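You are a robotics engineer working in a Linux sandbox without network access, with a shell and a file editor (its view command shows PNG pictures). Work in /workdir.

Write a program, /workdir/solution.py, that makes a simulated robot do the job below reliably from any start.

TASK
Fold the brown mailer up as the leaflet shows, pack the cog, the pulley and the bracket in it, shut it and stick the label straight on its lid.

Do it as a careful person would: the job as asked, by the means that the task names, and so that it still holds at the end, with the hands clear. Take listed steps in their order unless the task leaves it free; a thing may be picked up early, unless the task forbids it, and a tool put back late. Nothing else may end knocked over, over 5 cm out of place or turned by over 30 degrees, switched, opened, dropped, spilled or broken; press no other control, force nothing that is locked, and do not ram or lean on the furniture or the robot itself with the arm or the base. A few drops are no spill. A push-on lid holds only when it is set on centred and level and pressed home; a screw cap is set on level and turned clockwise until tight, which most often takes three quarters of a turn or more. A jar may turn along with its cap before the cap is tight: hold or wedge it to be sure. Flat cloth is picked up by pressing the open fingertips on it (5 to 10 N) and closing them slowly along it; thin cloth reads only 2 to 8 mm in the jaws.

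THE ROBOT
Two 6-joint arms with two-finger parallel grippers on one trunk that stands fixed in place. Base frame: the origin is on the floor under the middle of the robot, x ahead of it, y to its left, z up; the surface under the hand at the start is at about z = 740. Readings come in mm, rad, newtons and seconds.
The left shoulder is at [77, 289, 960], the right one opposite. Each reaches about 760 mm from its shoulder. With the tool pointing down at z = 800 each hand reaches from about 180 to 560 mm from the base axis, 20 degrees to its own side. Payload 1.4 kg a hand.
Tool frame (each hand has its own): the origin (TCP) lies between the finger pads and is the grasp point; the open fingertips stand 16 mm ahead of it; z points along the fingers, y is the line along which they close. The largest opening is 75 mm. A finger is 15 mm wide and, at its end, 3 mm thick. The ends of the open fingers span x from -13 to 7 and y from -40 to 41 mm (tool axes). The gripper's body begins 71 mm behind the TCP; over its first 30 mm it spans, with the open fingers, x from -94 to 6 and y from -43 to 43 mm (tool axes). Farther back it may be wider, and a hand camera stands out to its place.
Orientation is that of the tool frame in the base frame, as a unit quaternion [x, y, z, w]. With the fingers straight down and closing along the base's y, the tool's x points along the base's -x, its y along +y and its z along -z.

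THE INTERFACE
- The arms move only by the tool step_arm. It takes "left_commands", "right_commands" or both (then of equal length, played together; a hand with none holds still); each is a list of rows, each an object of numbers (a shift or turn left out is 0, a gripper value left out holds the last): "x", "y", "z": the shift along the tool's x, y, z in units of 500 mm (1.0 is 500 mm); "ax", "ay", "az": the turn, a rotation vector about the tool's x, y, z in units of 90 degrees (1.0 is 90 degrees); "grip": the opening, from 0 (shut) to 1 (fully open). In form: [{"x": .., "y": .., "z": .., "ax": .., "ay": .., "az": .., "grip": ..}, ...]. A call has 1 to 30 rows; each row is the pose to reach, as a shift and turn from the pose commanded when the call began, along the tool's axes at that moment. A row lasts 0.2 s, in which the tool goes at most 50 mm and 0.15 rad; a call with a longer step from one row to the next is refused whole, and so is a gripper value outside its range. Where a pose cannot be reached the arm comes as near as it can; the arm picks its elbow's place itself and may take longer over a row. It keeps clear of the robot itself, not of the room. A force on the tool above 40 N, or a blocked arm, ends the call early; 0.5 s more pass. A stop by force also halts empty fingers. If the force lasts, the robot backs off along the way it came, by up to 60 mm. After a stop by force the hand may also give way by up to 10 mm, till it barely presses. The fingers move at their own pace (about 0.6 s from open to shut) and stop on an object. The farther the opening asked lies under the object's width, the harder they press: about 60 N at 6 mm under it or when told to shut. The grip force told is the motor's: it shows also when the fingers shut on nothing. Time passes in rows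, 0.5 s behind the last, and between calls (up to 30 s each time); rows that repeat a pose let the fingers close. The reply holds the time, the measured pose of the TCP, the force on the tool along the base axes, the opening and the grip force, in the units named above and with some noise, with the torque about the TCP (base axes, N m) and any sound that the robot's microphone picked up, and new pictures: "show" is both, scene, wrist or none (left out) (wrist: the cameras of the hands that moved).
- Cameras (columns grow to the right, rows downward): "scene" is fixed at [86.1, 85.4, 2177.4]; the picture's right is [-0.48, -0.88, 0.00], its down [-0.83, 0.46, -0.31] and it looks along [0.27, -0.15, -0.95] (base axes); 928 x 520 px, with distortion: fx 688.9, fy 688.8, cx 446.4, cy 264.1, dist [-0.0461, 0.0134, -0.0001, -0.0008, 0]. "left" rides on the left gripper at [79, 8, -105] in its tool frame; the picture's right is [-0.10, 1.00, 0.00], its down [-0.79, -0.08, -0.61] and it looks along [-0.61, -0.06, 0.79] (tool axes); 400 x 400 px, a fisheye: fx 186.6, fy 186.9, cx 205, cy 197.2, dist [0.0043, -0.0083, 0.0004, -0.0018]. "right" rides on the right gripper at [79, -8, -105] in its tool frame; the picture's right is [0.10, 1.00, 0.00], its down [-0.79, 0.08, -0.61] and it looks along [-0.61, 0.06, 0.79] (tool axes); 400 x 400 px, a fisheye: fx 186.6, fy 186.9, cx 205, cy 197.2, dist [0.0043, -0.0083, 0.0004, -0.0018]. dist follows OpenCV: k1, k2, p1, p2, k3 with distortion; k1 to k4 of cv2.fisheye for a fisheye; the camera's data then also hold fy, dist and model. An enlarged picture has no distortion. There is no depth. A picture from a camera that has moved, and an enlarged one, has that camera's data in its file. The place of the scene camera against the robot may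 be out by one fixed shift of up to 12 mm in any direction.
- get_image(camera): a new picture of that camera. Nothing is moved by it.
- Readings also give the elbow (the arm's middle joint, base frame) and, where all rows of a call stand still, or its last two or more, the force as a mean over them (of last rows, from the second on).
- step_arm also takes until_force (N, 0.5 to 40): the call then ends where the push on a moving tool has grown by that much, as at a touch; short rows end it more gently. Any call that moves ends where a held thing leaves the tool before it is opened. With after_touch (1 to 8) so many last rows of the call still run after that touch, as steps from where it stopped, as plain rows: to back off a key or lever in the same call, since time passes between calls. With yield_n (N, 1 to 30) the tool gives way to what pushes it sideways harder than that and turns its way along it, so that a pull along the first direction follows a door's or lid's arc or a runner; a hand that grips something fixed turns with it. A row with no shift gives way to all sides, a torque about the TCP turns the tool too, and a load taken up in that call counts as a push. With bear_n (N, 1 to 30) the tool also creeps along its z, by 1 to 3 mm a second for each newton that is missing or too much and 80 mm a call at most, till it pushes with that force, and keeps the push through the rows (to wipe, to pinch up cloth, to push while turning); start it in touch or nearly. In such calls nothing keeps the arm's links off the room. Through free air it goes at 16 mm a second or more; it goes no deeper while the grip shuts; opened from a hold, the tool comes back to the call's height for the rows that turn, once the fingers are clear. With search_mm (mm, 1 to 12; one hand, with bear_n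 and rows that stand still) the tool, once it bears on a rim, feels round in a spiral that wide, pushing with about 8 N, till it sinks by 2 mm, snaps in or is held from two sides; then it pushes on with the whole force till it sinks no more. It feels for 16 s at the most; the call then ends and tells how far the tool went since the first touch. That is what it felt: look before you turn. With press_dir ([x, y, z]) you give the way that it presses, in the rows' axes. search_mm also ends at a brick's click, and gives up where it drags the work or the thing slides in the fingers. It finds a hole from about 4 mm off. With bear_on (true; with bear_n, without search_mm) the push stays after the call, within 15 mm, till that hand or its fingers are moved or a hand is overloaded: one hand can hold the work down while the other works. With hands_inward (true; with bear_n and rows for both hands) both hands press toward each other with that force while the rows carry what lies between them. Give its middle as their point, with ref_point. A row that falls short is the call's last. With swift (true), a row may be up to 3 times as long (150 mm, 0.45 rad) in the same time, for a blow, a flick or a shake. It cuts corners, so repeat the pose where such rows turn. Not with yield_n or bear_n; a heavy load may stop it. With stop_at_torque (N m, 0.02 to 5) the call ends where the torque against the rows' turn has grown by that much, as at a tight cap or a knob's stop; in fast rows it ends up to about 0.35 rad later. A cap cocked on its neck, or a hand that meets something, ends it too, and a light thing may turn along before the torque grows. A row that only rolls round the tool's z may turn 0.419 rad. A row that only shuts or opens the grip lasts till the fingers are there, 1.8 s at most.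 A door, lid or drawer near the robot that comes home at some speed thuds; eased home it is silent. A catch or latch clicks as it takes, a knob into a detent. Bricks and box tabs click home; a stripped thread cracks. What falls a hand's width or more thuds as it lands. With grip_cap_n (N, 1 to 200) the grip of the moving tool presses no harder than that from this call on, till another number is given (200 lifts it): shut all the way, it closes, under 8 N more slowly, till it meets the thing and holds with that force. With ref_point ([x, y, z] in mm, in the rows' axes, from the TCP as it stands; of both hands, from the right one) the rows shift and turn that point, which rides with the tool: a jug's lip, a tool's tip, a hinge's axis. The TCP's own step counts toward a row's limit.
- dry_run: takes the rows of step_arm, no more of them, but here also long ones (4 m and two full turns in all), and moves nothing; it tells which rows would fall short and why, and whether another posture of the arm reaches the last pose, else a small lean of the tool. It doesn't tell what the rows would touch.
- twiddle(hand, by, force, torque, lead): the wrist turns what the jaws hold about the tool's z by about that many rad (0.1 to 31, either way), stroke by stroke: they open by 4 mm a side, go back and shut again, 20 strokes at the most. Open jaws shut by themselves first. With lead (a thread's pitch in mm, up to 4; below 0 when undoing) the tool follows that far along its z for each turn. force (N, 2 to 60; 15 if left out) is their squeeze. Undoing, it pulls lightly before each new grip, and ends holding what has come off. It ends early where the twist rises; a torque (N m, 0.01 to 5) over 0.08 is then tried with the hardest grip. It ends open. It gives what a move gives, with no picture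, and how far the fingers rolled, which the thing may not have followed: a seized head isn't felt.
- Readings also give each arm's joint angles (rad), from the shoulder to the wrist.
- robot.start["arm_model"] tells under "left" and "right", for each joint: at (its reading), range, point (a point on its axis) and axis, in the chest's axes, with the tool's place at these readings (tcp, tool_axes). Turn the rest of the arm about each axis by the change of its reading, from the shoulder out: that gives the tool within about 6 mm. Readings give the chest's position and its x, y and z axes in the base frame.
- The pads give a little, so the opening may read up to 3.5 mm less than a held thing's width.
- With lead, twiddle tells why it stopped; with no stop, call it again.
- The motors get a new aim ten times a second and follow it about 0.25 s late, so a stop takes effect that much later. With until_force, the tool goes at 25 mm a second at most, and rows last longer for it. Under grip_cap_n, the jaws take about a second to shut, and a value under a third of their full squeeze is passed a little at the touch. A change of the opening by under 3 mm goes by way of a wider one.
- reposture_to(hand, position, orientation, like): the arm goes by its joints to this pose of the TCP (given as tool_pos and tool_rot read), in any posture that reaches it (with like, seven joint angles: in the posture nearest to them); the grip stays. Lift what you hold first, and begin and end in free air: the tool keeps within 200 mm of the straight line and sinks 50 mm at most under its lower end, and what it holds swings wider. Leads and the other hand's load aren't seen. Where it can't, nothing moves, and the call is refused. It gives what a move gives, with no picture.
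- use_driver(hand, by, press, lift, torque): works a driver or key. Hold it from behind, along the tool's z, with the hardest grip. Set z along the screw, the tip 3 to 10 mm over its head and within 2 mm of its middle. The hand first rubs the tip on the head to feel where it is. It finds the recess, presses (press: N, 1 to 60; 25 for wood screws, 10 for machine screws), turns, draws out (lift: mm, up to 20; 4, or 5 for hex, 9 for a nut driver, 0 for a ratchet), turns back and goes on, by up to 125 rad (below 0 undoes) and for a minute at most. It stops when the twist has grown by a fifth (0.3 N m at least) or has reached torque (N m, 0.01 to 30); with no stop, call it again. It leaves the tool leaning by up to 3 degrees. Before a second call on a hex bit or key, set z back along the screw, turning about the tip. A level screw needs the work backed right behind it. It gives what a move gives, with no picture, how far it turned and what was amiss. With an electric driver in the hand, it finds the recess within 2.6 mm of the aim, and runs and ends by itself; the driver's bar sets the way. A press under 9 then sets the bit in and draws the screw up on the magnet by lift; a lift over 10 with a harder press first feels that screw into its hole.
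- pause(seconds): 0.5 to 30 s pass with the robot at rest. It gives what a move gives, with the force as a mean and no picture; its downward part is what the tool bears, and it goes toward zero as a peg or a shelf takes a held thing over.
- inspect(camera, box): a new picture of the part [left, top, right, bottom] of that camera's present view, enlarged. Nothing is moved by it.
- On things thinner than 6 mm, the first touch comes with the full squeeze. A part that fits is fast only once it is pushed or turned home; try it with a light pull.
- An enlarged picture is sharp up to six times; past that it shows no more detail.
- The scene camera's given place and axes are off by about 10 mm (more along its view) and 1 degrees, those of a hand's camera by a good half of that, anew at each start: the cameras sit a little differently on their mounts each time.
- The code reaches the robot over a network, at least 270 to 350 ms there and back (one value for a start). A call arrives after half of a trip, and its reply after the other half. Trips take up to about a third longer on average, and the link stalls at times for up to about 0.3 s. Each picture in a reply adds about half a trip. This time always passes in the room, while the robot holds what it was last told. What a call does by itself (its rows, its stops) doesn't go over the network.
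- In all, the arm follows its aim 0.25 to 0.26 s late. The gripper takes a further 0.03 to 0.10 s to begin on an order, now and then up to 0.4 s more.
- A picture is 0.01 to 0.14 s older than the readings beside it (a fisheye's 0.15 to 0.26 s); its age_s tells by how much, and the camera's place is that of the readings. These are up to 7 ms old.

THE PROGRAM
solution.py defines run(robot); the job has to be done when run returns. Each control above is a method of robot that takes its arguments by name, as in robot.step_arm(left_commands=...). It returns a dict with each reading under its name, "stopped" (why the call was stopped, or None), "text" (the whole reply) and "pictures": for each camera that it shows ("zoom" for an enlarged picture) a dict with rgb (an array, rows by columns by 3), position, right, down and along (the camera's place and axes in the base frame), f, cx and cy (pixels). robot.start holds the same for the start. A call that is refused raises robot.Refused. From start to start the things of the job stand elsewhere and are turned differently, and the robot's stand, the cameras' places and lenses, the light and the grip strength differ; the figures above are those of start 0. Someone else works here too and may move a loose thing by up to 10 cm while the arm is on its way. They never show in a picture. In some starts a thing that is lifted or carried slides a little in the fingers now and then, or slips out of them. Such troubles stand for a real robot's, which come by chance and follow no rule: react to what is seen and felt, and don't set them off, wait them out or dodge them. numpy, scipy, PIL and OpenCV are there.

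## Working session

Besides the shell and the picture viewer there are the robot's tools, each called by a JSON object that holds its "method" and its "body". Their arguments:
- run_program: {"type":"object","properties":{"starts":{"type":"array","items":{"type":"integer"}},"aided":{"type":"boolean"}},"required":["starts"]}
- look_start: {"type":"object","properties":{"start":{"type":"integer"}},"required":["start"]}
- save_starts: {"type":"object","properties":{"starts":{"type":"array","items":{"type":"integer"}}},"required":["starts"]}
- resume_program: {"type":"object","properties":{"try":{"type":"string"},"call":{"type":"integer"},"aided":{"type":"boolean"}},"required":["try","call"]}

Start 0 reads:
time: 0.0
left_tool_pos: [315.6, 109.8, 990.4]
left_tool_rot: [0.002, 1.0, -0.004, 0.001]
left_ft_force: [-0.2, 0.4, -0.1]
left_ft_torque: [0.01, 0.01, 0.0]
left_opening: 75.0
left_gripper_force: 0.1
left_joint angles: [0.564, 0.314, 0.0, 1.417, 1.403, 1.566, 0.56]
left_elbow: [145.9, 245.9, 1211.0]
right_tool_pos: [304.0, -138.6, 1014.3]
right_tool_rot: [0.001, 1.0, 0.002, -0.001]
right_ft_force: [-0.3, 0.5, -0.2]
right_ft_torque: [0.02, -0.02, -0.01]
right_opening: 75.0
right_gripper_force: 0.0
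right_joint angles: [0.51, 0.232, 0.0, 1.428, 1.48, 1.567, 0.51]
right_elbow: [130.1, -260.9, 1217.0]
chest position: [0.0, -0.0, 960.0]
chest axes: [[1.0, -0.0004, 0.0], [0.0004, 1.0, 0.0], [0.0, 0.0, 1.0]]
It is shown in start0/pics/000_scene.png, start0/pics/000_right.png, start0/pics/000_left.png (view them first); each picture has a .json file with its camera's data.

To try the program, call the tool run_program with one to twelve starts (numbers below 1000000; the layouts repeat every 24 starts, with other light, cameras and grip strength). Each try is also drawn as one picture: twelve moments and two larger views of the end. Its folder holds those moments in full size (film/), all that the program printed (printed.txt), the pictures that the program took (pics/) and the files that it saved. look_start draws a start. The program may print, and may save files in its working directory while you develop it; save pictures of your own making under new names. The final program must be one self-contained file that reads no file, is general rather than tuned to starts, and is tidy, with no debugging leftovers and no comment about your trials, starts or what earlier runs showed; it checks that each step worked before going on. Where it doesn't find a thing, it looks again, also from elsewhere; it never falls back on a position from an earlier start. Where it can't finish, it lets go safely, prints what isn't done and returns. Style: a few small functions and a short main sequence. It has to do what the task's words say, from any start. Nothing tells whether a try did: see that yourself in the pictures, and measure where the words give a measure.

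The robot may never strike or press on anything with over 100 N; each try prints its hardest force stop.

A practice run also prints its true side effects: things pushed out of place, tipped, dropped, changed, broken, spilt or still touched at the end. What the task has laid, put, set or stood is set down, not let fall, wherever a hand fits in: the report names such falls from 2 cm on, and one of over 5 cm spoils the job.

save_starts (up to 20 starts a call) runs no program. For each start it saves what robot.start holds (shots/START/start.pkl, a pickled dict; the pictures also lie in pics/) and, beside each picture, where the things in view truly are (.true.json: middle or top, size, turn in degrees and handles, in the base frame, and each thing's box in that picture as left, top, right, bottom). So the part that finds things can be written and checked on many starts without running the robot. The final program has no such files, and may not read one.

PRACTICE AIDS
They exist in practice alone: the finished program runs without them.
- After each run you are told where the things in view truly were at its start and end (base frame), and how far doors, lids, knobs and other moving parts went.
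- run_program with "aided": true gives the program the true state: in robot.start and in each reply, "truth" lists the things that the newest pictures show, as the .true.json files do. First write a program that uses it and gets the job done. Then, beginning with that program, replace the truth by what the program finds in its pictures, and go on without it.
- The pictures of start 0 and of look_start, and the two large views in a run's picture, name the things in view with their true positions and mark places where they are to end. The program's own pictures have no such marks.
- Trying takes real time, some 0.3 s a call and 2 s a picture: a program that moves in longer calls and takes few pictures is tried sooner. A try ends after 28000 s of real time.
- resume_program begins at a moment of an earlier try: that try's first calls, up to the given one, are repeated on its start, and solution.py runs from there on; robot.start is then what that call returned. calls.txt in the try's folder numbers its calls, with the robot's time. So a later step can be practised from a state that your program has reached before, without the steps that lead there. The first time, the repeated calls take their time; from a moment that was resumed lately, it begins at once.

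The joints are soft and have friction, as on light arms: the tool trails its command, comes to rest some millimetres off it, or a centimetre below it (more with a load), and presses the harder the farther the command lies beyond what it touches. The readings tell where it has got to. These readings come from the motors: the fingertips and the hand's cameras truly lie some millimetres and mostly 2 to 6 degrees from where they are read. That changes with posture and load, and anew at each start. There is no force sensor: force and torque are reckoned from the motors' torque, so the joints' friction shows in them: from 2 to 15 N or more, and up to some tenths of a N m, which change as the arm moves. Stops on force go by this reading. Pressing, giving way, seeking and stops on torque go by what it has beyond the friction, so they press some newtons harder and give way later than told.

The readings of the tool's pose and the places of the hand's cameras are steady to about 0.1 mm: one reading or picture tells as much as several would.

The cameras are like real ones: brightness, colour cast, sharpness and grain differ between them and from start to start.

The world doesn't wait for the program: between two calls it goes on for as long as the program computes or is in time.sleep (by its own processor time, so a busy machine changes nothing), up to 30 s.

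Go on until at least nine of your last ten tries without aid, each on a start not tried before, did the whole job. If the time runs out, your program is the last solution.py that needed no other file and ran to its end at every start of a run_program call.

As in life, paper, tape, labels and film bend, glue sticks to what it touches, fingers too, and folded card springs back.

```bash
cd /workdir; ls -laR . | head -50; cat start0/pics/*.json; nproc; free -g
```

```text
.:
total 16
drwxr-xr-x  4 agent agent 4096 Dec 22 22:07 .
drwxr-xr-x 22 root  root  4096 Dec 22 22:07 ..
drwxr-xr-x  2 agent agent 4096 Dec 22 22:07 pics
drwxr-xr-x  3 agent agent 4096 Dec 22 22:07 start0

./pics:
total 8
drwxr-xr-x 2 agent agent 4096 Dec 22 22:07 .
drwxr-xr-x 4 agent agent 4096 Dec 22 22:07 ..

./start0:
total 12
drwxr-xr-x 3 agent agent 4096 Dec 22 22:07 .
drwxr-xr-x 4 agent agent 4096 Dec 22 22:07 ..
drwxr-xr-x 2 agent agent 4096 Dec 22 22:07 pics

./start0/pics:
total 1100
drwxr-xr-x 2 agent agent   4096 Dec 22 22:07 .
drwxr-xr-x 3 agent agent   4096 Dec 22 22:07 ..
-rw-r--r-- 1 agent agent    273 Jan  1  1970 000_left.json
-rw-r--r-- 1 agent agent 260909 Jan  1  1970 000_left.png
-rw-r--r-- 1 agent agent    273 Jan  1  1970 000_right.json
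-rw-r--r-- 1 agent agent 215398 Jan  1  1970 000_right.png
-rw-r--r-- 1 agent agent    273 Jan  1  1970 000_scene.json
-rw-r--r-- 1 agent agent 625818 Jan  1  1970 000_scene.png
{"position": [234.9, 118.8, 1094.9], "right": [0.1018, 0.9948, -0.0081], "down": [0.7858, -0.0754, 0.6138], "along": [0.61, -0.0689, -0.7894], "f": 186.6, "cx": 205.0, "cy": 197.2, "fy": 186.9, "dist": [0.0043, -0.0083, 0.0004, -0.0018], "model": "fisheye", "age_s": 0.175}{"position": [225.2, -146.1, 1119.2], "right": [-0.0946, 0.9956, 0.0033], "down": [0.7881, 0.073, 0.6112], "along": [0.6083, 0.0605, -0.7915], "f": 186.6, "cx": 205.0, "cy": 197.2, "fy": 186.9, "dist": [0.0043, -0.0083, 0.0004, -0.0018], "model": "fisheye", "age_s": 0.207}{"position": [86.1, 85.4, 2177.4], "right": [-0.4817, -0.8763, 0.0], "down": [-0.834, 0.4585, -0.3069], "along": [0.269, -0.1478, -0.9517], "f": 688.9, "cx": 446.4, "cy": 264.1, "fy": 688.8, "dist": [-0.0461, 0.0134, -0.0001, -0.0008, 0], "model": "radial", "age_s": 0.104}2
               total        used        free      shared  buff/cache   available
Mem:               3           0           3           0           0           3
Swap:              0           0           0
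```

View /workdir/start0/pics/000_scene.png

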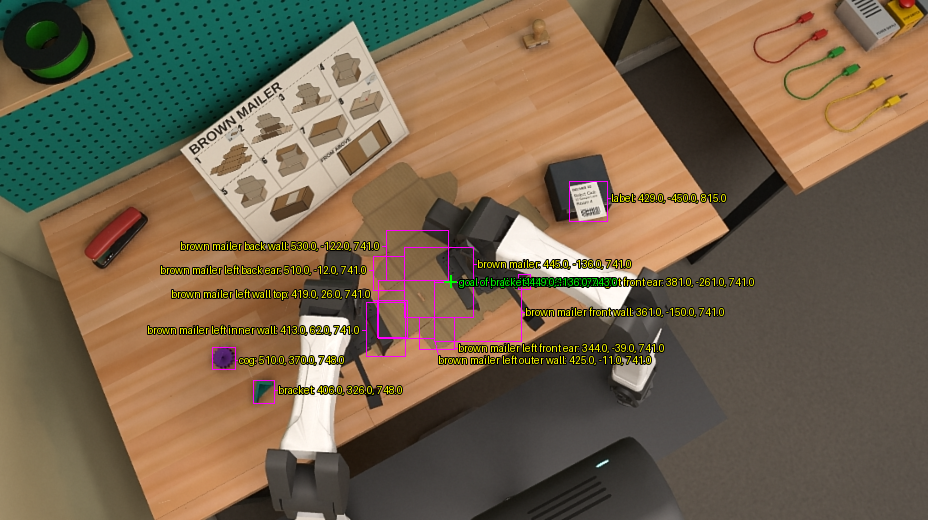

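View /workdir/start0/pics/000_left.png

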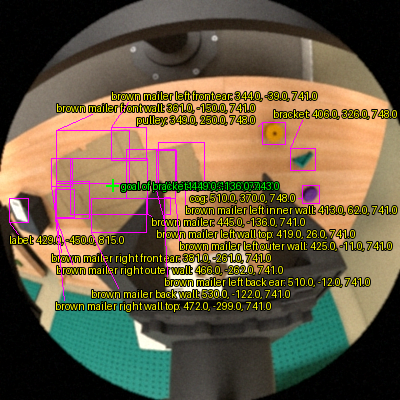

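View /workdir/start0/pics/000_right.png

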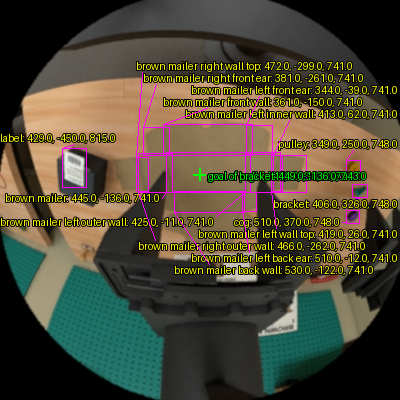

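{"method": "save_starts", "body": {"starts": [0,1,2,3,4,5,6,7,8,9,10,11]}}

```text
shots/0: start.pkl, pics/000_scene.true.json, pics/000_right.true.json, pics/000_left.true.json
shots/1: start.pkl, pics/000_scene.true.json, pics/000_right.true.json, pics/000_left.true.json
shots/2: start.pkl, pics/000_scene.true.json, pics/000_right.true.json, pics/000_left.true.json
shots/3: start.pkl, pics/000_scene.true.json, pics/000_right.true.json, pics/000_left.true.json
shots/4: start.pkl, pics/000_scene.true.json, pics/000_right.true.json, pics/000_left.true.json
shots/5: start.pkl, pics/000_scene.true.json, pics/000_right.true.json, pics/000_left.true.json
shots/6: start.pkl, pics/000_scene.true.json, pics/000_right.true.json, pics/000_left.true.json
shots/7: start.pkl, pics/000_scene.true.json, pics/000_right.true.json, pics/000_left.true.json
shots/8: start.pkl, pics/000_scene.true.json, pics/000_right.true.json, pics/000_left.true.json
shots/9: start.pkl, pics/000_scene.true.json, pics/000_right.true.json, pics/000_left.true.json
shots/10: start.pkl, pics/000_scene.true.json, pics/000_right.true.json, pics/000_left.true.json
shots/11: start.pkl, pics/000_scene.true.json, pics/000_right.true.json, pics/000_left.true.json
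```

```bash
cd /workdir; ls shots/0/pics; python3 -c "
import json,pickle
for c in ['scene','right','left']:
    d=json.load(open(f'shots/0/pics/000_{c}.true.json'))
    print(c, type(d))
    for t in (d if isinstance(d,list) else d.items()): print(t)
s=pickle.load(open('shots/0/start.pkl','rb'))
for k,v in s.items():
    if k!='pictures': print(k,v)
print({k:(v if k!='rgb' else v.shape) for k,v in s['pictures']['scene'].items()})
"; python3 -V; pip list 2>/dev/null
```

```text
000_left.json
000_left.png
000_left.true.json
000_right.json
000_right.png
000_right.true.json
000_scene.json
000_scene.png
000_scene.true.json
scene <class 'dict'>
('time_s', 0.0)
('things', [{'name': 'brown mailer', 'centre': [445.0, -136.0, 741.0], 'size': [186.0, 103.0, 3.0], 'yaw': -81.0, 'tilt': 0, 'foot_top_z': [740.0, 743.0], 'box': [404, 247, 473, 317]}, {'name': 'cog', 'centre': [510.0, 370.0, 748.0], 'size': [43.0, 43.0, 16.0], 'yaw': 41.0, 'tilt': 0, 'foot_top_z': [740.0, 756.0], 'box': [212, 347, 235, 369]}, {'name': 'brown mailer inside', 'top': [449.0, -136.0, 743.0], 'size': [142.0, 76.0], 'yaw': -81.0}, {'name': 'pulley', 'centre': [349.0, 250.0, 748.0], 'size': [38.0, 36.0, 16.0], 'yaw': -14.0, 'tilt': 0, 'foot_top_z': [740.0, 756.0]}, {'name': 'bracket', 'centre': [406.0, 326.0, 748.0], 'size': [44.0, 32.0, 16.0], 'yaw': 146.0, 'tilt': 0, 'foot_top_z': [740.0, 756.0], 'box': [253, 380, 274, 403]}, {'name': 'label', 'centre': [429.0, -450.0, 815.0], 'size': [60.0, 80.0, 0.0], 'yaw': -106.0, 'tilt': 0, 'foot_top_z': [815.0, 816.0], 'box': [569, 181, 607, 221]}, {'name': 'brown mailer left inner wall', 'centre': [413.0, 62.0, 741.0], 'handles': [[408.0, 88.0, 741.0]], 'moves': 'turns', 'axis': [0.99, 0.16, 0.0], 'pivot': [418.0, 29.0, 741.0], 'now': -0.0, 'shut_open': [90.0, 0.0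], 'box': [366, 302, 405, 356]}, {'name': 'brown mailer front wall', 'centre': [361.0, -150.0, 741.0], 'moves': 'turns', 'axis': [-0.16, 0.99, 0.0], 'pivot': [395.0, -145.0, 741.0], 'now': 0.0, 'shut_open': [90.0, 0.0], 'box': [434, 282, 521, 341]}, {'name': 'brown mailer left wall top', 'centre': [419.0, 26.0, 741.0], 'moves': 'turns', 'axis': [0.99, 0.16, 0.0], 'pivot': [419.0, 23.0, 741.0], 'now': -0.0, 'shut_open': [90.0, 0.0], 'box': [377, 300, 407, 337]}, {'name': 'brown mailer left front ear', 'centre': [344.0, -39.0, 741.0], 'handles': [[345.0, -22.0, 741.0]], 'moves': 'turns', 'axis': [0.99, 0.16, 0.0], 'pivot': [346.0, -62.0, 741.0], 'now': -0.0, 'shut_open': [90.0, 0.0], 'box': [419, 317, 454, 349]}, {'name': 'brown mailer left outer wall', 'centre': [425.0, -11.0, 741.0], 'moves': 'turns', 'axis': [0.99, 0.16, 0.0], 'pivot': [430.0, -44.0, 741.0], 'now': -0.0, 'shut_open': [90.0, 0.0], 'box': [378, 280, 434, 338]}, {'name': 'brown mailer right front ear', 'centre': [381.0, -261.0, 741.0], 'handles': [[387.0, -277.0, 741.0]], 'moves': 'turns', 'axis': [-0.99, -0.16, 0.0], 'pivot': [375.0, -239.0, 741.0], 'now': -0.0, 'shut_open': [90.0, 0.0], 'box': [518, 274, 530, 289]}, {'name': 'brown mailer right outer wall', 'centre': [466.0, -262.0, 741.0], 'moves': 'turns', 'axis': [-0.99, -0.16, 0.0], 'pivot': [461.0, -228.0, 741.0], 'now': -0.0, 'shut_open': [90.0, 0.0]}, {'name': 'brown mailer left back ear', 'centre': [510.0, -12.0, 741.0], 'handles': [[504.0, 4.0, 741.0]], 'moves': 'turns', 'axis': [0.99, 0.16, 0.0], 'pivot': [516.0, -34.0, 741.0], 'now': 0.0, 'shut_open': [90.0, 0.0], 'box': [373, 256, 404, 290]}, {'name': 'brown mailer back wall', 'centre': [530.0, -122.0, 741.0], 'moves': 'turns', 'axis': [0.16, -0.99, 0.0], 'pivot': [496.0, -128.0, 741.0], 'now':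 -0.0, 'shut_open': [90.0, 0.0], 'box': [386, 230, 448, 280]}, {'name': 'brown mailer right wall top', 'centre': [472.0, -299.0, 741.0], 'moves': 'turns', 'axis': [-0.99, -0.16, 0.0], 'pivot': [472.0, -296.0, 741.0], 'now': -0.0, 'shut_open': [90.0, 0.0]}])
right <class 'dict'>
('time_s', 0.0)
('things', [{'name': 'brown mailer', 'centre': [445.0, -136.0, 741.0], 'size': [186.0, 103.0, 3.0], 'yaw': -81.0, 'tilt': 0, 'foot_top_z': [740.0, 743.0], 'box': [166, 152, 250, 192]}, {'name': 'cog', 'centre': [510.0, 370.0, 748.0], 'size': [43.0, 43.0, 16.0], 'yaw': 41.0, 'tilt': 0, 'foot_top_z': [740.0, 756.0], 'box': [346, 210, 359, 223]}, {'name': 'brown mailer inside', 'top': [449.0, -136.0, 743.0], 'size': [142.0, 76.0], 'yaw': -81.0}, {'name': 'pulley', 'centre': [349.0, 250.0, 748.0], 'size': [38.0, 36.0, 16.0], 'yaw': -14.0, 'tilt': 0, 'foot_top_z': [740.0, 756.0], 'box': [346, 160, 360, 176]}, {'name': 'bracket', 'centre': [406.0, 326.0, 748.0], 'size': [44.0, 32.0, 16.0], 'yaw': 146.0, 'tilt': 0, 'foot_top_z': [740.0, 756.0], 'box': [352, 184, 367, 197]}, {'name': 'label', 'centre': [429.0, -450.0, 815.0], 'size': [60.0, 80.0, 0.0], 'yaw': -106.0, 'tilt': 0, 'foot_top_z': [815.0, 816.0], 'box': [62, 148, 86, 187]}, {'name': 'brown mailer left inner wall', 'centre': [413.0, 62.0, 741.0], 'handles': [[408.0, 88.0, 741.0]], 'moves': 'turns', 'axis': [0.99, 0.16, 0.0], 'pivot': [418.0, 29.0, 741.0], 'now': -0.0, 'shut_open': [90.0, 0.0], 'box': [273, 155, 306, 192]}, {'name': 'brown mailer front wall', 'centre': [361.0, -150.0, 741.0], 'moves': 'turns', 'axis': [-0.16, 0.99, 0.0], 'pivot': [395.0, -145.0, 741.0], 'now': 0.0, 'shut_open': [90.0, 0.0], 'box': [163, 124, 252, 155]}, {'name': 'brown mailer left wall top', 'centre': [419.0, 26.0, 741.0], 'moves': 'turns', 'axis':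 [0.99, 0.16, 0.0], 'pivot': [419.0, 23.0, 741.0], 'now': -0.0, 'shut_open': [90.0, 0.0], 'box': [271, 155, 282, 191]}, {'name': 'brown mailer left front ear', 'centre': [344.0, -39.0, 741.0], 'handles': [[345.0, -22.0, 741.0]], 'moves': 'turns', 'axis': [0.99, 0.16, 0.0], 'pivot': [346.0, -62.0, 741.0], 'now': -0.0, 'shut_open': [90.0, 0.0], 'box': [246, 125, 272, 154]}, {'name': 'brown mailer left outer wall', 'centre': [425.0, -11.0, 741.0], 'moves': 'turns', 'axis': [0.99, 0.16, 0.0], 'pivot': [430.0, -44.0, 741.0], 'now': -0.0, 'shut_open': [90.0, 0.0], 'box': [245, 152, 280, 192]}, {'name': 'brown mailer right front ear', 'centre': [381.0, -261.0, 741.0], 'handles': [[387.0, -277.0, 741.0]], 'moves': 'turns', 'axis': [-0.99, -0.16, 0.0], 'pivot': [375.0, -239.0, 741.0], 'now': -0.0, 'shut_open': [90.0, 0.0], 'box': [143, 127, 169, 155]}, {'name': 'brown mailer right outer wall', 'centre': [466.0, -262.0, 741.0], 'moves': 'turns', 'axis': [-0.99, -0.16, 0.0], 'pivot': [461.0, -228.0, 741.0], 'now': -0.0, 'shut_open': [90.0, 0.0], 'box': [138, 153, 172, 192]}, {'name': 'brown mailer left back ear', 'centre': [510.0, -12.0, 741.0], 'handles': [[504.0, 4.0, 741.0]], 'moves': 'turns', 'axis': [0.99, 0.16, 0.0], 'pivot': [516.0, -34.0, 741.0], 'now': 0.0, 'shut_open': [90.0, 0.0], 'box': [242, 192, 256, 211]}, {'name': 'brown mailer back wall', 'centre': [530.0, -122.0, 741.0], 'moves': 'turns', 'axis': [0.16, -0.99, 0.0], 'pivot': [496.0, -128.0, 741.0], 'now': -0.0, 'shut_open': [90.0, 0.0], 'box': [174, 191, 244, 212]}, {'name': 'brown mailer right wall top', 'centre': [472.0, -299.0, 741.0], 'moves': 'turns', 'axis': [-0.99, -0.16, 0.0], 'pivot': [472.0, -296.0, 741.0], 'now': -0.0, 'shut_open': [90.0, 0.0], 'box': [136, 157, 148, 191]}])
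left <class 'dict'>
('time_s', 0.0)
('things', [{'name': 'brown mailer', 'centre': [445.0, -136.0, 741.0], 'size': [186.0, 103.0, 3.0], 'yaw': -81.0, 'tilt': 0, 'foot_top_z': [740.0, 743.0], 'box': [70, 158, 147, 214]}, {'name': 'cog', 'centre': [510.0, 370.0, 748.0], 'size': [43.0, 43.0, 16.0], 'yaw': 41.0, 'tilt': 0, 'foot_top_z': [740.0, 756.0], 'box': [302, 185, 319, 203]}, {'name': 'brown mailer inside', 'top': [449.0, -136.0, 743.0], 'size': [142.0, 76.0], 'yaw': -81.0}, {'name': 'pulley', 'centre': [349.0, 250.0, 748.0], 'size': [38.0, 36.0, 16.0], 'yaw': -14.0, 'tilt': 0, 'foot_top_z': [740.0, 756.0], 'box': [262, 122, 285, 144]}, {'name': 'bracket', 'centre': [406.0, 326.0, 748.0], 'size': [44.0, 32.0, 16.0], 'yaw': 146.0, 'tilt': 0, 'foot_top_z': [740.0, 756.0], 'box': [290, 148, 315, 170]}, {'name': 'label', 'centre': [429.0, -450.0, 815.0], 'size': [60.0, 80.0, 0.0], 'yaw': -106.0, 'tilt': 0, 'foot_top_z': [815.0, 816.0], 'box': [9, 198, 28, 222]}, {'name': 'brown mailer left inner wall', 'centre': [413.0, 62.0, 741.0], 'handles': [[408.0, 88.0, 741.0]], 'moves': 'turns', 'axis': [0.99, 0.16, 0.0], 'pivot': [418.0, 29.0, 741.0], 'now': -0.0, 'shut_open': [90.0, 0.0], 'box': [158, 142, 204, 190]}, {'name': 'brown mailer front wall', 'centre': [361.0, -150.0, 741.0], 'moves': 'turns', 'axis': [-0.16, 0.99, 0.0], 'pivot': [395.0, -145.0, 741.0], 'now': 0.0, 'shut_open': [90.0, 0.0], 'box': [56, 130, 129, 183]}, {'name': 'brown mailer left wall top', 'centre': [419.0, 26.0, 741.0], 'moves': 'turns', 'axis': [0.99, 0.16, 0.0], 'pivot': [419.0, 23.0, 741.0], 'now': -0.0, 'shut_open': [90.0, 0.0], 'box': [156, 150, 176, 190]}, {'name': 'brown mailer left front ear', 'centre': [344.0, -39.0, 741.0], 'handles': [[345.0, -22.0, 741.0]], 'moves': 'turns', 'axis': [0.99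, 0.16, 0.0], 'pivot': [346.0, -62.0, 741.0], 'now': -0.0, 'shut_open': [90.0, 0.0], 'box': [111, 127, 146, 160]}, {'name': 'brown mailer left outer wall', 'centre': [425.0, -11.0, 741.0], 'moves': 'turns', 'axis': [0.99, 0.16, 0.0], 'pivot': [430.0, -44.0, 741.0], 'now': -0.0, 'shut_open': [90.0, 0.0], 'box': [126, 149, 175, 198]}, {'name': 'brown mailer right front ear', 'centre': [381.0, -261.0, 741.0], 'handles': [[387.0, -277.0, 741.0]], 'moves': 'turns', 'axis': [-0.99, -0.16, 0.0], 'pivot': [375.0, -239.0, 741.0], 'now': -0.0, 'shut_open': [90.0, 0.0], 'box': [51, 158, 72, 186]}, {'name': 'brown mailer right outer wall', 'centre': [466.0, -262.0, 741.0], 'moves': 'turns', 'axis': [-0.99, -0.16, 0.0], 'pivot': [461.0, -228.0, 741.0], 'now': -0.0, 'shut_open': [90.0, 0.0], 'box': [56, 181, 89, 218]}, {'name': 'brown mailer left back ear', 'centre': [510.0, -12.0, 741.0], 'handles': [[504.0, 4.0, 741.0]], 'moves': 'turns', 'axis': [0.99, 0.16, 0.0], 'pivot': [516.0, -34.0, 741.0], 'now': 0.0, 'shut_open': [90.0, 0.0], 'box': [164, 197, 170, 214]}, {'name': 'brown mailer back wall', 'centre': [530.0, -122.0, 741.0], 'moves': 'turns', 'axis': [0.16, -0.99, 0.0], 'pivot': [496.0, -128.0, 741.0], 'now': -0.0, 'shut_open': [90.0, 0.0], 'box': [91, 198, 146, 232]}, {'name': 'brown mailer right wall top', 'centre': [472.0, -299.0, 741.0], 'moves': 'turns', 'axis': [-0.99, -0.16, 0.0], 'pivot': [472.0, -296.0, 741.0], 'now': -0.0, 'shut_open': [90.0, 0.0], 'box': [55, 189, 74, 217]}])
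stopped None
text time: 0.0
left_tool_pos: [315.6, 109.8, 990.4]
left_tool_rot: [0.002, 1.0, -0.004, 0.001]
left_ft_force: [-0.2, 0.4, -0.1]
left_ft_torque: [0.01, 0.01, 0.0]
left_opening: 75.0
left_gripper_force: 0.1
left_joint angles: [0.564, 0.314, 0.0, 1.417, 1.403, 1.566, 0.56]
left_elbow: [145.9, 245.9, 1211.0]
right_tool_pos: [304.0, -138.6, 1014.3]
right_tool_rot: [0.001, 1.0, 0.002, -0.001]
right_ft_force: [-0.3, 0.5, -0.2]
right_ft_torque: [0.02, -0.02, -0.01]
right_opening: 75.0
right_gripper_force: 0.0
right_joint angles: [0.51, 0.232, 0.0, 1.428, 1.48, 1.567, 0.51]
right_elbow: [130.1, -260.9, 1217.0]
chest position: [0.0, -0.0, 960.0]
chest axes: [[1.0, -0.0004, 0.0], [0.0004, 1.0, 0.0], [0.0, 0.0, 1.0]]
time 0.0
left_tool_pos [315.6, 109.8, 990.4]
left_tool_rot [0.002, 1.0, -0.004, 0.001]
left_ft_force [-0.2, 0.4, -0.1]
left_ft_torque [0.01, 0.01, 0.0]
left_opening 75.0
left_gripper_force 0.1
left_joint angles [0.564, 0.314, 0.0, 1.417, 1.403, 1.566, 0.56]
left_elbow [145.9, 245.9, 1211.0]
right_tool_pos [304.0, -138.6, 1014.3]
right_tool_rot [0.001, 1.0, 0.002, -0.001]
right_ft_force [-0.3, 0.5, -0.2]
right_ft_torque [0.02, -0.02, -0.01]
right_opening 75.0
right_gripper_force 0.0
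right_joint angles [0.51, 0.232, 0.0, 1.428, 1.48, 1.567, 0.51]
right_elbow [130.1, -260.9, 1217.0]
chest position [0.0, -0.0, 960.0]
chest axes [[1.0, -0.0004, 0.0], [0.0004, 1.0, 0.0], [0.0, 0.0, 1.0]]
arm_model {'left': {'at': [0.56304, 0.31503, 0.0, 1.41791, 1.40272, 1.56486, 0.5606], 'range': [[-2.58309, 3.01942], [-1.53589, 2.05949], [0.0, 0.0], [0.03491, 3.05433], [-1.53589, 1.53589], [0.03491, 3.10669], [-2.05949, 2.05949]], 'point': [[60.0, 300.0, -40.9], [76.9, 289.3, 0.0], [76.9, 289.3, 0.0], [146.1, 245.6, 251.0], [358.7, 111.4, 270.7], [392.5, 90.1, 196.9], [359.2, 110.9, 161.4]], 'axis': [[0.0, 0.0, -1.0], [0.5338, 0.8456, 0.0], [0.0, 0.0, 0.0], [0.5338, 0.8456, 0.0], [0.5338, 0.8456, 0.0], [0.8456, -0.5338, 0.006], [-0.0019, 0.0082, 1.0]], 'slides': [False, False, False, False, False, False, False], 'tcp': [315.4, 109.9, 30.3], 'tool_axes': [[-1.0, 0.0026, -0.0019], [0.0026, 1.0, -0.0082], [0.0019, -0.0082, -1.0]]}, 'right': {'at': [0.50929, 0.23248, 0.0, 1.42838, 1.47986, 1.56731, 0.50999], 'range': [[-2.58309, 3.01942], [-1.53589, 2.05949], [0.0, 0.0], [0.03491, 3.05433], [-1.53589, 1.53589], [0.03491, 3.10669], [-2.05949, 2.05949]], 'point': [[60.0, -300.0, -40.9], [77.5, -290.2, 0.0], [77.5, -290.2, 0.0], [130.5, -260.6, 256.9], [348.3, -139.0, 294.6], [382.9, -119.7, 220.7], [348.4, -138.9, 185.3]], 'axis': [[0.0, 0.0, 1.0], [-0.4875, 0.8731, 0.0], [0.0, 0.0, 0.0], [-0.4875, 0.8731, 0.0], [-0.4875, 0.8731, 0.0], [-0.8731, -0.4875, -0.0009], [-0.0009, 0.0035, -1.0]], 'slides': [False, False, False, False, False, False, False], 'tcp': [304.2, -138.4, 54.4], 'tool_axes': [[-1.0, 0.0008, 0.0009], [0.0008, 1.0, 0.0035], [-0.0009, 0.0035, -1.0]]}}
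{'position': array([  86.1,   85.4, 2177.4]), 'right': array([-0.4817, -0.8763,  0.    ]), 'down': array([-0.834 ,  0.4585, -0.3069]), 'along': array([ 0.269 , -0.1478, -0.9517]), 'f': 688.9, 'cx': 446.4, 'cy': 264.1, 'fy': 688.8, 'dist': array([-0.0461,  0.0134, -0.0001, -0.0008,  0.    ]), 'model': 'radial', 'age_s': 0.104, 'rgb': (520, 928, 3)}
Python 3.13.15
```

{"method": "save_starts", "body": {"starts": [12,13,14,15,16,17,18,19,20,21,22,23]}}

```text
shots/12: start.pkl, pics/000_scene.true.json, pics/000_right.true.json, pics/000_left.true.json
shots/13: start.pkl, pics/000_scene.true.json, pics/000_right.true.json, pics/000_left.true.json
shots/14: start.pkl, pics/000_scene.true.json, pics/000_right.true.json, pics/000_left.true.json
shots/15: start.pkl, pics/000_scene.true.json, pics/000_right.true.json, pics/000_left.true.json
shots/16: start.pkl, pics/000_scene.true.json, pics/000_right.true.json, pics/000_left.true.json
shots/17: start.pkl, pics/000_scene.true.json, pics/000_right.true.json, pics/000_left.true.json
shots/18: start.pkl, pics/000_scene.true.json, pics/000_right.true.json, pics/000_left.true.json
shots/19: start.pkl, pics/000_scene.true.json, pics/000_right.true.json, pics/000_left.true.json
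shots/20: start.pkl, pics/000_scene.true.json, pics/000_right.true.json, pics/000_left.true.json
shots/21: start.pkl, pics/000_scene.true.json, pics/000_right.true.json, pics/000_left.true.json
shots/22: start.pkl, pics/000_scene.true.json, pics/000_right.true.json, pics/000_left.true.json
shots/23: start.pkl, pics/000_scene.true.json, pics/000_right.true.json, pics/000_left.true.json
```

```bash
cd /workdir; mkdir -p v; cat > t1.py <<'E'
import json,pickle,numpy as np,cv2
ims=[]
for s in range(24):
    T={}
    for c in ['scene','right','left']:
        for t in json.load(open(f'shots/{s}/pics/000_{c}.true.json'))['things']: T[t['name']]=t
    st=pickle.load(open(f'shots/{s}/start.pkl','rb'))
    o=[]
    for n,t in T.items():
        if 'mailer ' in n: continue
        o.append(f"{n[:12]} {[int(x) for x in t['centre']]} {[int(x) for x in t['size']]} {t['yaw']:.0f}")
    print(s,' | '.join(o), st['pictures']['scene']['position'],st['pictures']['scene']['f'])
    ims.append(cv2.resize(st['pictures']['scene']['rgb'][...,::-1],(650,364)))
for k in range(2):
    cv2.imwrite(f'v/all{k}.jpg',np.vstack([np.hstack(ims[k*12+3*r:k*12+3*r+3]) for r in range(4)]))
E
python3 t1.py; python3 -c "
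import cv2,scipy,numpy;print(cv2.__version__,scipy.__version__,numpy.__version__)
import importlib
for m in ['mujoco','matplotlib','torch','sklearn','numba']:
    try: importlib.import_module(m);print(m)
    except Exception as e: print(e)
"; which gcc g++ cc
```

```text
0 brown mailer [445, -136, 741] [186, 103, 3] -81 | cog [510, 370, 748] [43, 43, 16] 41 | pulley [349, 250, 748] [38, 36, 16] -14 | bracket [406, 326, 748] [44, 32, 16] 146 | label [429, -450, 815] [60, 80, 0] -106 [  86.1   85.4 2177.4] 688.9
1 brown mailer [298, -69, 741] [186, 103, 3] -105 | cog [435, 305, 748] [43, 43, 16] -142 | pulley [444, 194, 748] [38, 36, 16] -36 | bracket [269, 163, 748] [44, 32, 16] -173 | label [519, -320, 815] [60, 80, 0] -55 [ 195.   -71.  1731.1] 513.0
2 brown mailer [448, 29, 741] [186, 103, 3] -48 | cog [357, 429, 748] [43, 43, 16] 130 | pulley [554, 421, 748] [38, 36, 16] 157 | bracket [391, 264, 748] [44, 32, 16] -66 | label [474, -330, 815] [60, 80, 0] -98 [ 194.2  332.4 1758.6] 403.7
3 brown mailer [515, 59, 741] [186, 103, 3] 132 | cog [479, 294, 748] [43, 43, 16] 91 | pulley [322, 489, 748] [38, 36, 16] 100 | bracket [592, 302, 748] [44, 32, 16] 154 | label [358, -309, 815] [60, 80, 0] -75 [ 242.6 -157.8 1812.9] 425.0
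4 brown mailer [478, -143, 741] [186, 103, 3] 155 | cog [440, 164, 748] [43, 43, 16] 141 | pulley [592, 128, 748] [38, 36, 16] -144 | bracket [358, 361, 748] [44, 32, 16] 47 | label [571, -465, 815] [60, 80, 0] -121 [ 361.3 -294.7 1808.4] 422.5
5 brown mailer [427, 176, 741] [186, 103, 3] -114 | cog [339, 399, 748] [43, 43, 16] 60 | pulley [293, 308, 748] [38, 36, 16] -72 | bracket [265, 411, 748] [44, 32, 16] -67 | label [478, -354, 815] [60, 80, 0] -72 [ 178.4   29.4 1886.8] 672.1
6 brown mailer [466, -8, 741] [186, 103, 3] -113 | cog [709, 154, 748] [43, 43, 16] -139 | pulley [354, 224, 748] [38, 36, 16] 31 | bracket [581, 324, 748] [44, 32, 16] 96 | label [558, -283, 815] [60, 80, 0] -103 [ 349.6 -123.1 1758.8] 529.2
7 brown mailer [384, -142, 741] [186, 103, 3] 32 | cog [332, 258, 748] [43, 43, 16] -29 | pulley [402, 312, 748] [38, 36, 16] 114 | bracket [500, 81, 748] [44, 32, 16] -136 | label [523, -407, 815] [60, 80, 0] -90 [ -50.4    7.3 2032.2] 688.9
8 brown mailer [449, -118, 741] [186, 103, 3] -66 | cog [393, 354, 748] [43, 43, 16] 81 | pulley [503, 102, 748] [38, 36, 16] -2 | bracket [340, 217, 748] [44, 32, 16] 100 | label [378, -393, 815] [60, 80, 0] -95 [ 111.7  -54.8 2138.7] 688.9
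9 brown mailer [455, 23, 741] [186, 103, 3] -62 | cog [456, 450, 748] [43, 43, 16] -47 | pulley [584, 287, 748] [38, 36, 16] -107 | bracket [723, 263, 748] [44, 32, 16] 43 | label [557, -295, 815] [60, 80, 0] -97 [ 364.   157.6 1861.2] 383.4
10 brown mailer [452, 72, 741] [186, 103, 3] -108 | cog [636, 287, 748] [43, 43, 16] -150 | pulley [670, 410, 748] [38, 36, 16] -4 | bracket [719, 119, 748] [44, 32, 16] 103 | label [551, -453, 815] [60, 80, 0] -78 [  69.2 -291.4 2096. ] 688.9
11 brown mailer [553, -33, 741] [186, 103, 3] 73 | cog [350, 332, 748] [43, 43, 16] -129 | pulley [489, 204, 748] [38, 36, 16] 28 | bracket [615, 300, 748] [44, 32, 16] 31 | label [568, -432, 815] [60, 80, 0] -66 [ 152.1  220.  1792.8] 515.8
12 brown mailer [514, -51, 741] [186, 103, 3] 88 | cog [449, 238, 748] [43, 43, 16] 11 | pulley [515, 289, 748] [38, 36, 16] -12 | bracket [366, 318, 748] [44, 32, 16] 96 | label [650, -249, 815] [60, 80, 0] -82 [ 342.5  280.3 1750.9] 401.0
13 brown mailer [449, 54, 741] [186, 103, 3] 170 | cog [214, 297, 748] [43, 43, 16] -83 | pulley [497, 253, 748] [38, 36, 16] 46 | bracket [240, 381, 748] [44, 32, 16] 137 | label [438, -410, 815] [60, 80, 0] -90 [ 249.9 -347.9 1805. ] 465.5
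14 brown mailer [342, 29, 741] [186, 103, 3] -108 | cog [511, 156, 748] [43, 43, 16] -55 | pulley [432, 298, 748] [38, 36, 16] 138 | bracket [541, 264, 748] [44, 32, 16] -125 | label [510, -414, 815] [60, 80, 0] -96 [ 204.7   35.4 1827.5] 575.7
15 brown mailer [440, 84, 741] [186, 103, 3] 75 | cog [484, 491, 748] [43, 43, 16] 59 | pulley [593, 281, 748] [38, 36, 16] 159 | bracket [434, 369, 748] [44, 32, 16] -175 | label [543, -345, 815] [60, 80, 0] -90 [ 173.1  468.2 2126.3] 643.7
16 brown mailer [458, 58, 741] [186, 103, 3] -92 | cog [418, 403, 748] [43, 43, 16] 28 | pulley [625, 269, 748] [38, 36, 16] -12 | bracket [310, 348, 748] [44, 32, 16] 162 | label [567, -311, 815] [60, 80, 0] -91 [ 333.2 -104.  1790.1] 506.5
17 brown mailer [487, -11, 741] [186, 103, 3] 135 | cog [646, 313, 748] [43, 43, 16] 61 | pulley [651, 72, 748] [38, 36, 16] -144 | bracket [528, 234, 748] [44, 32, 16] 118 | label [559, -288, 815] [60, 80, 0] -113 [ 339.6 -206.2 1724.5] 469.5
18 brown mailer [351, -30, 741] [186, 103, 3] -117 | cog [558, 113, 748] [43, 43, 16] 124 | pulley [380, 403, 748] [38, 36, 16] -40 | bracket [302, 190, 748] [44, 32, 16] 40 | label [412, -425, 815] [60, 80, 0] -112 [  69.9   -2.4 2121.2] 688.9
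19 brown mailer [437, 35, 741] [186, 103, 3] 114 | cog [518, 377, 748] [43, 43, 16] 43 | pulley [558, 257, 748] [38, 36, 16] 147 | bracket [497, 276, 748] [44, 32, 16] 88 | label [417, -362, 815] [60, 80, 0] -83 [ 314.1  452.8 1808.2] 512.7
20 brown mailer [525, 20, 742] [186, 103, 3] 123 | cog [507, 291, 748] [43, 43, 16] 149 | pulley [298, 190, 748] [38, 36, 16] -169 | bracket [283, 410, 748] [44, 32, 16] 4 | label [344, -419, 815] [60, 80, 0] -116 | label feeder [383, -438, 777] [120, 118, 75] -116 [ 252.8  197.5 1882. ] 314.6
21 brown mailer [497, -53, 741] [186, 103, 3] 11 | cog [587, 398, 748] [43, 43, 16] -176 | pulley [577, 224, 748] [38, 36, 16] 125 | bracket [421, 369, 748] [44, 32, 16] -121 | label [545, -365, 815] [60, 80, 0] -92 [ 312.5 -912.1 1761.2] 688.9
22 brown mailer [536, 82, 741] [186, 103, 3] 143 | cog [551, 510, 748] [43, 43, 16] 37 | pulley [325, 352, 748] [38, 36, 16] -128 | bracket [612, 414, 748] [44, 32, 16] 67 | label [538, -260, 815] [60, 80, 0] -90 [ 381.7  276.9 1790.5] 390.5
23 brown mailer [361, -120, 741] [186, 103, 3] -79 | cog [357, 314, 748] [43, 43, 16] -80 | pulley [433, 158, 748] [38, 36, 16] 104 | bracket [540, 93, 748] [44, 32, 16] -122 | label [369, -443, 815] [60, 80, 0] -100 [ 236.8 -103.2 1874.5] 363.8
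4.12.0 1.16.1 2.3.5
mujoco
No module named 'matplotlib'
No module named 'torch'
No module named 'sklearn'
No module named 'numba'which: no gcc in (/usr/local/sbin:/usr/local/bin:/usr/sbin:/usr/bin:/sbin:/bin)
which: no g++ in (/usr/local/sbin:/usr/local/bin:/usr/sbin:/usr/bin:/sbin:/bin)
which: no cc in (/usr/local/sbin:/usr/local/bin:/usr/sbin:/usr/bin:/sbin:/bin)
```

View /workdir/v/all0.jpg

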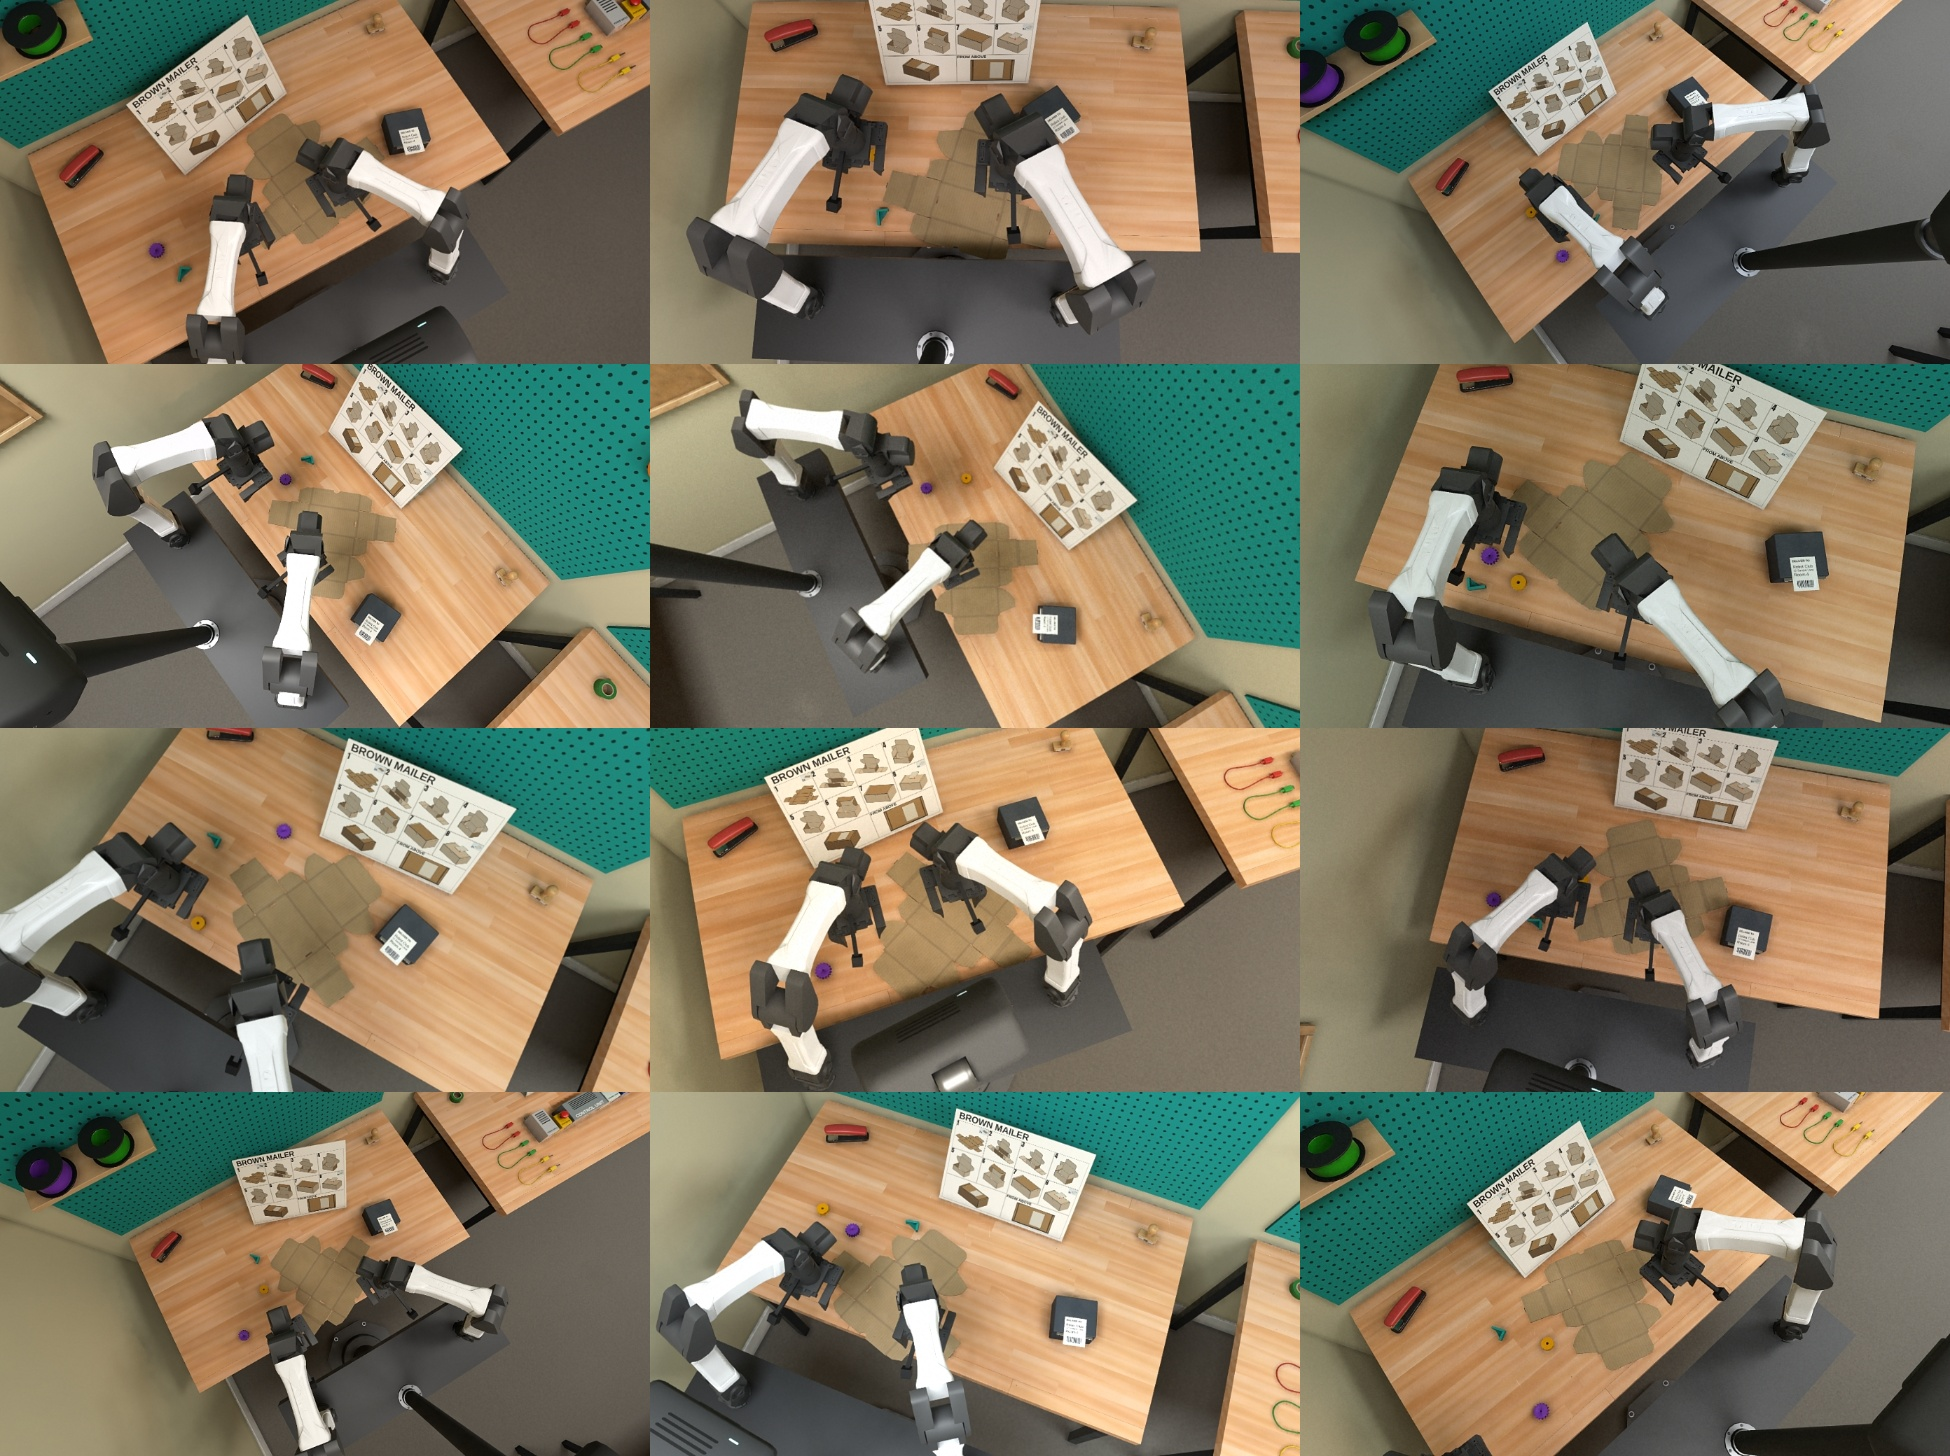

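```bash
cd /workdir; python3 -c "import mujoco;print(mujoco.__version__)"; cat > solution.py <<'E'
import numpy as np, cv2, pickle
def run(robot):
    print([a for a in dir(robot) if not a.startswith('_')])
    r=robot.reposture_to(hand='left',position=[250,500,1000],orientation=[0,1,0,0])
    print(r['text'])
    r=robot.reposture_to(hand='right',position=[200,-600,1000],orientation=[0,1,0,0])
    r=robot.get_image(camera='scene')
    print(r['text']); print(r.keys())
    for t in r['truth']: print(t)
    for b in ([170,10,420,260],[175,100,305,230],[270,20,400,150],[225,130,345,250],[300,70,420,190],[330,140,580,390],[520,140,630,250],[190,320,340,470]):
        r=robot.inspect(camera='scene',box=b)
        print({k:(v if k!='rgb' else v.shape) for k,v in r['pictures']['zoom'].items()})
E
```

```text
3.10.0
```

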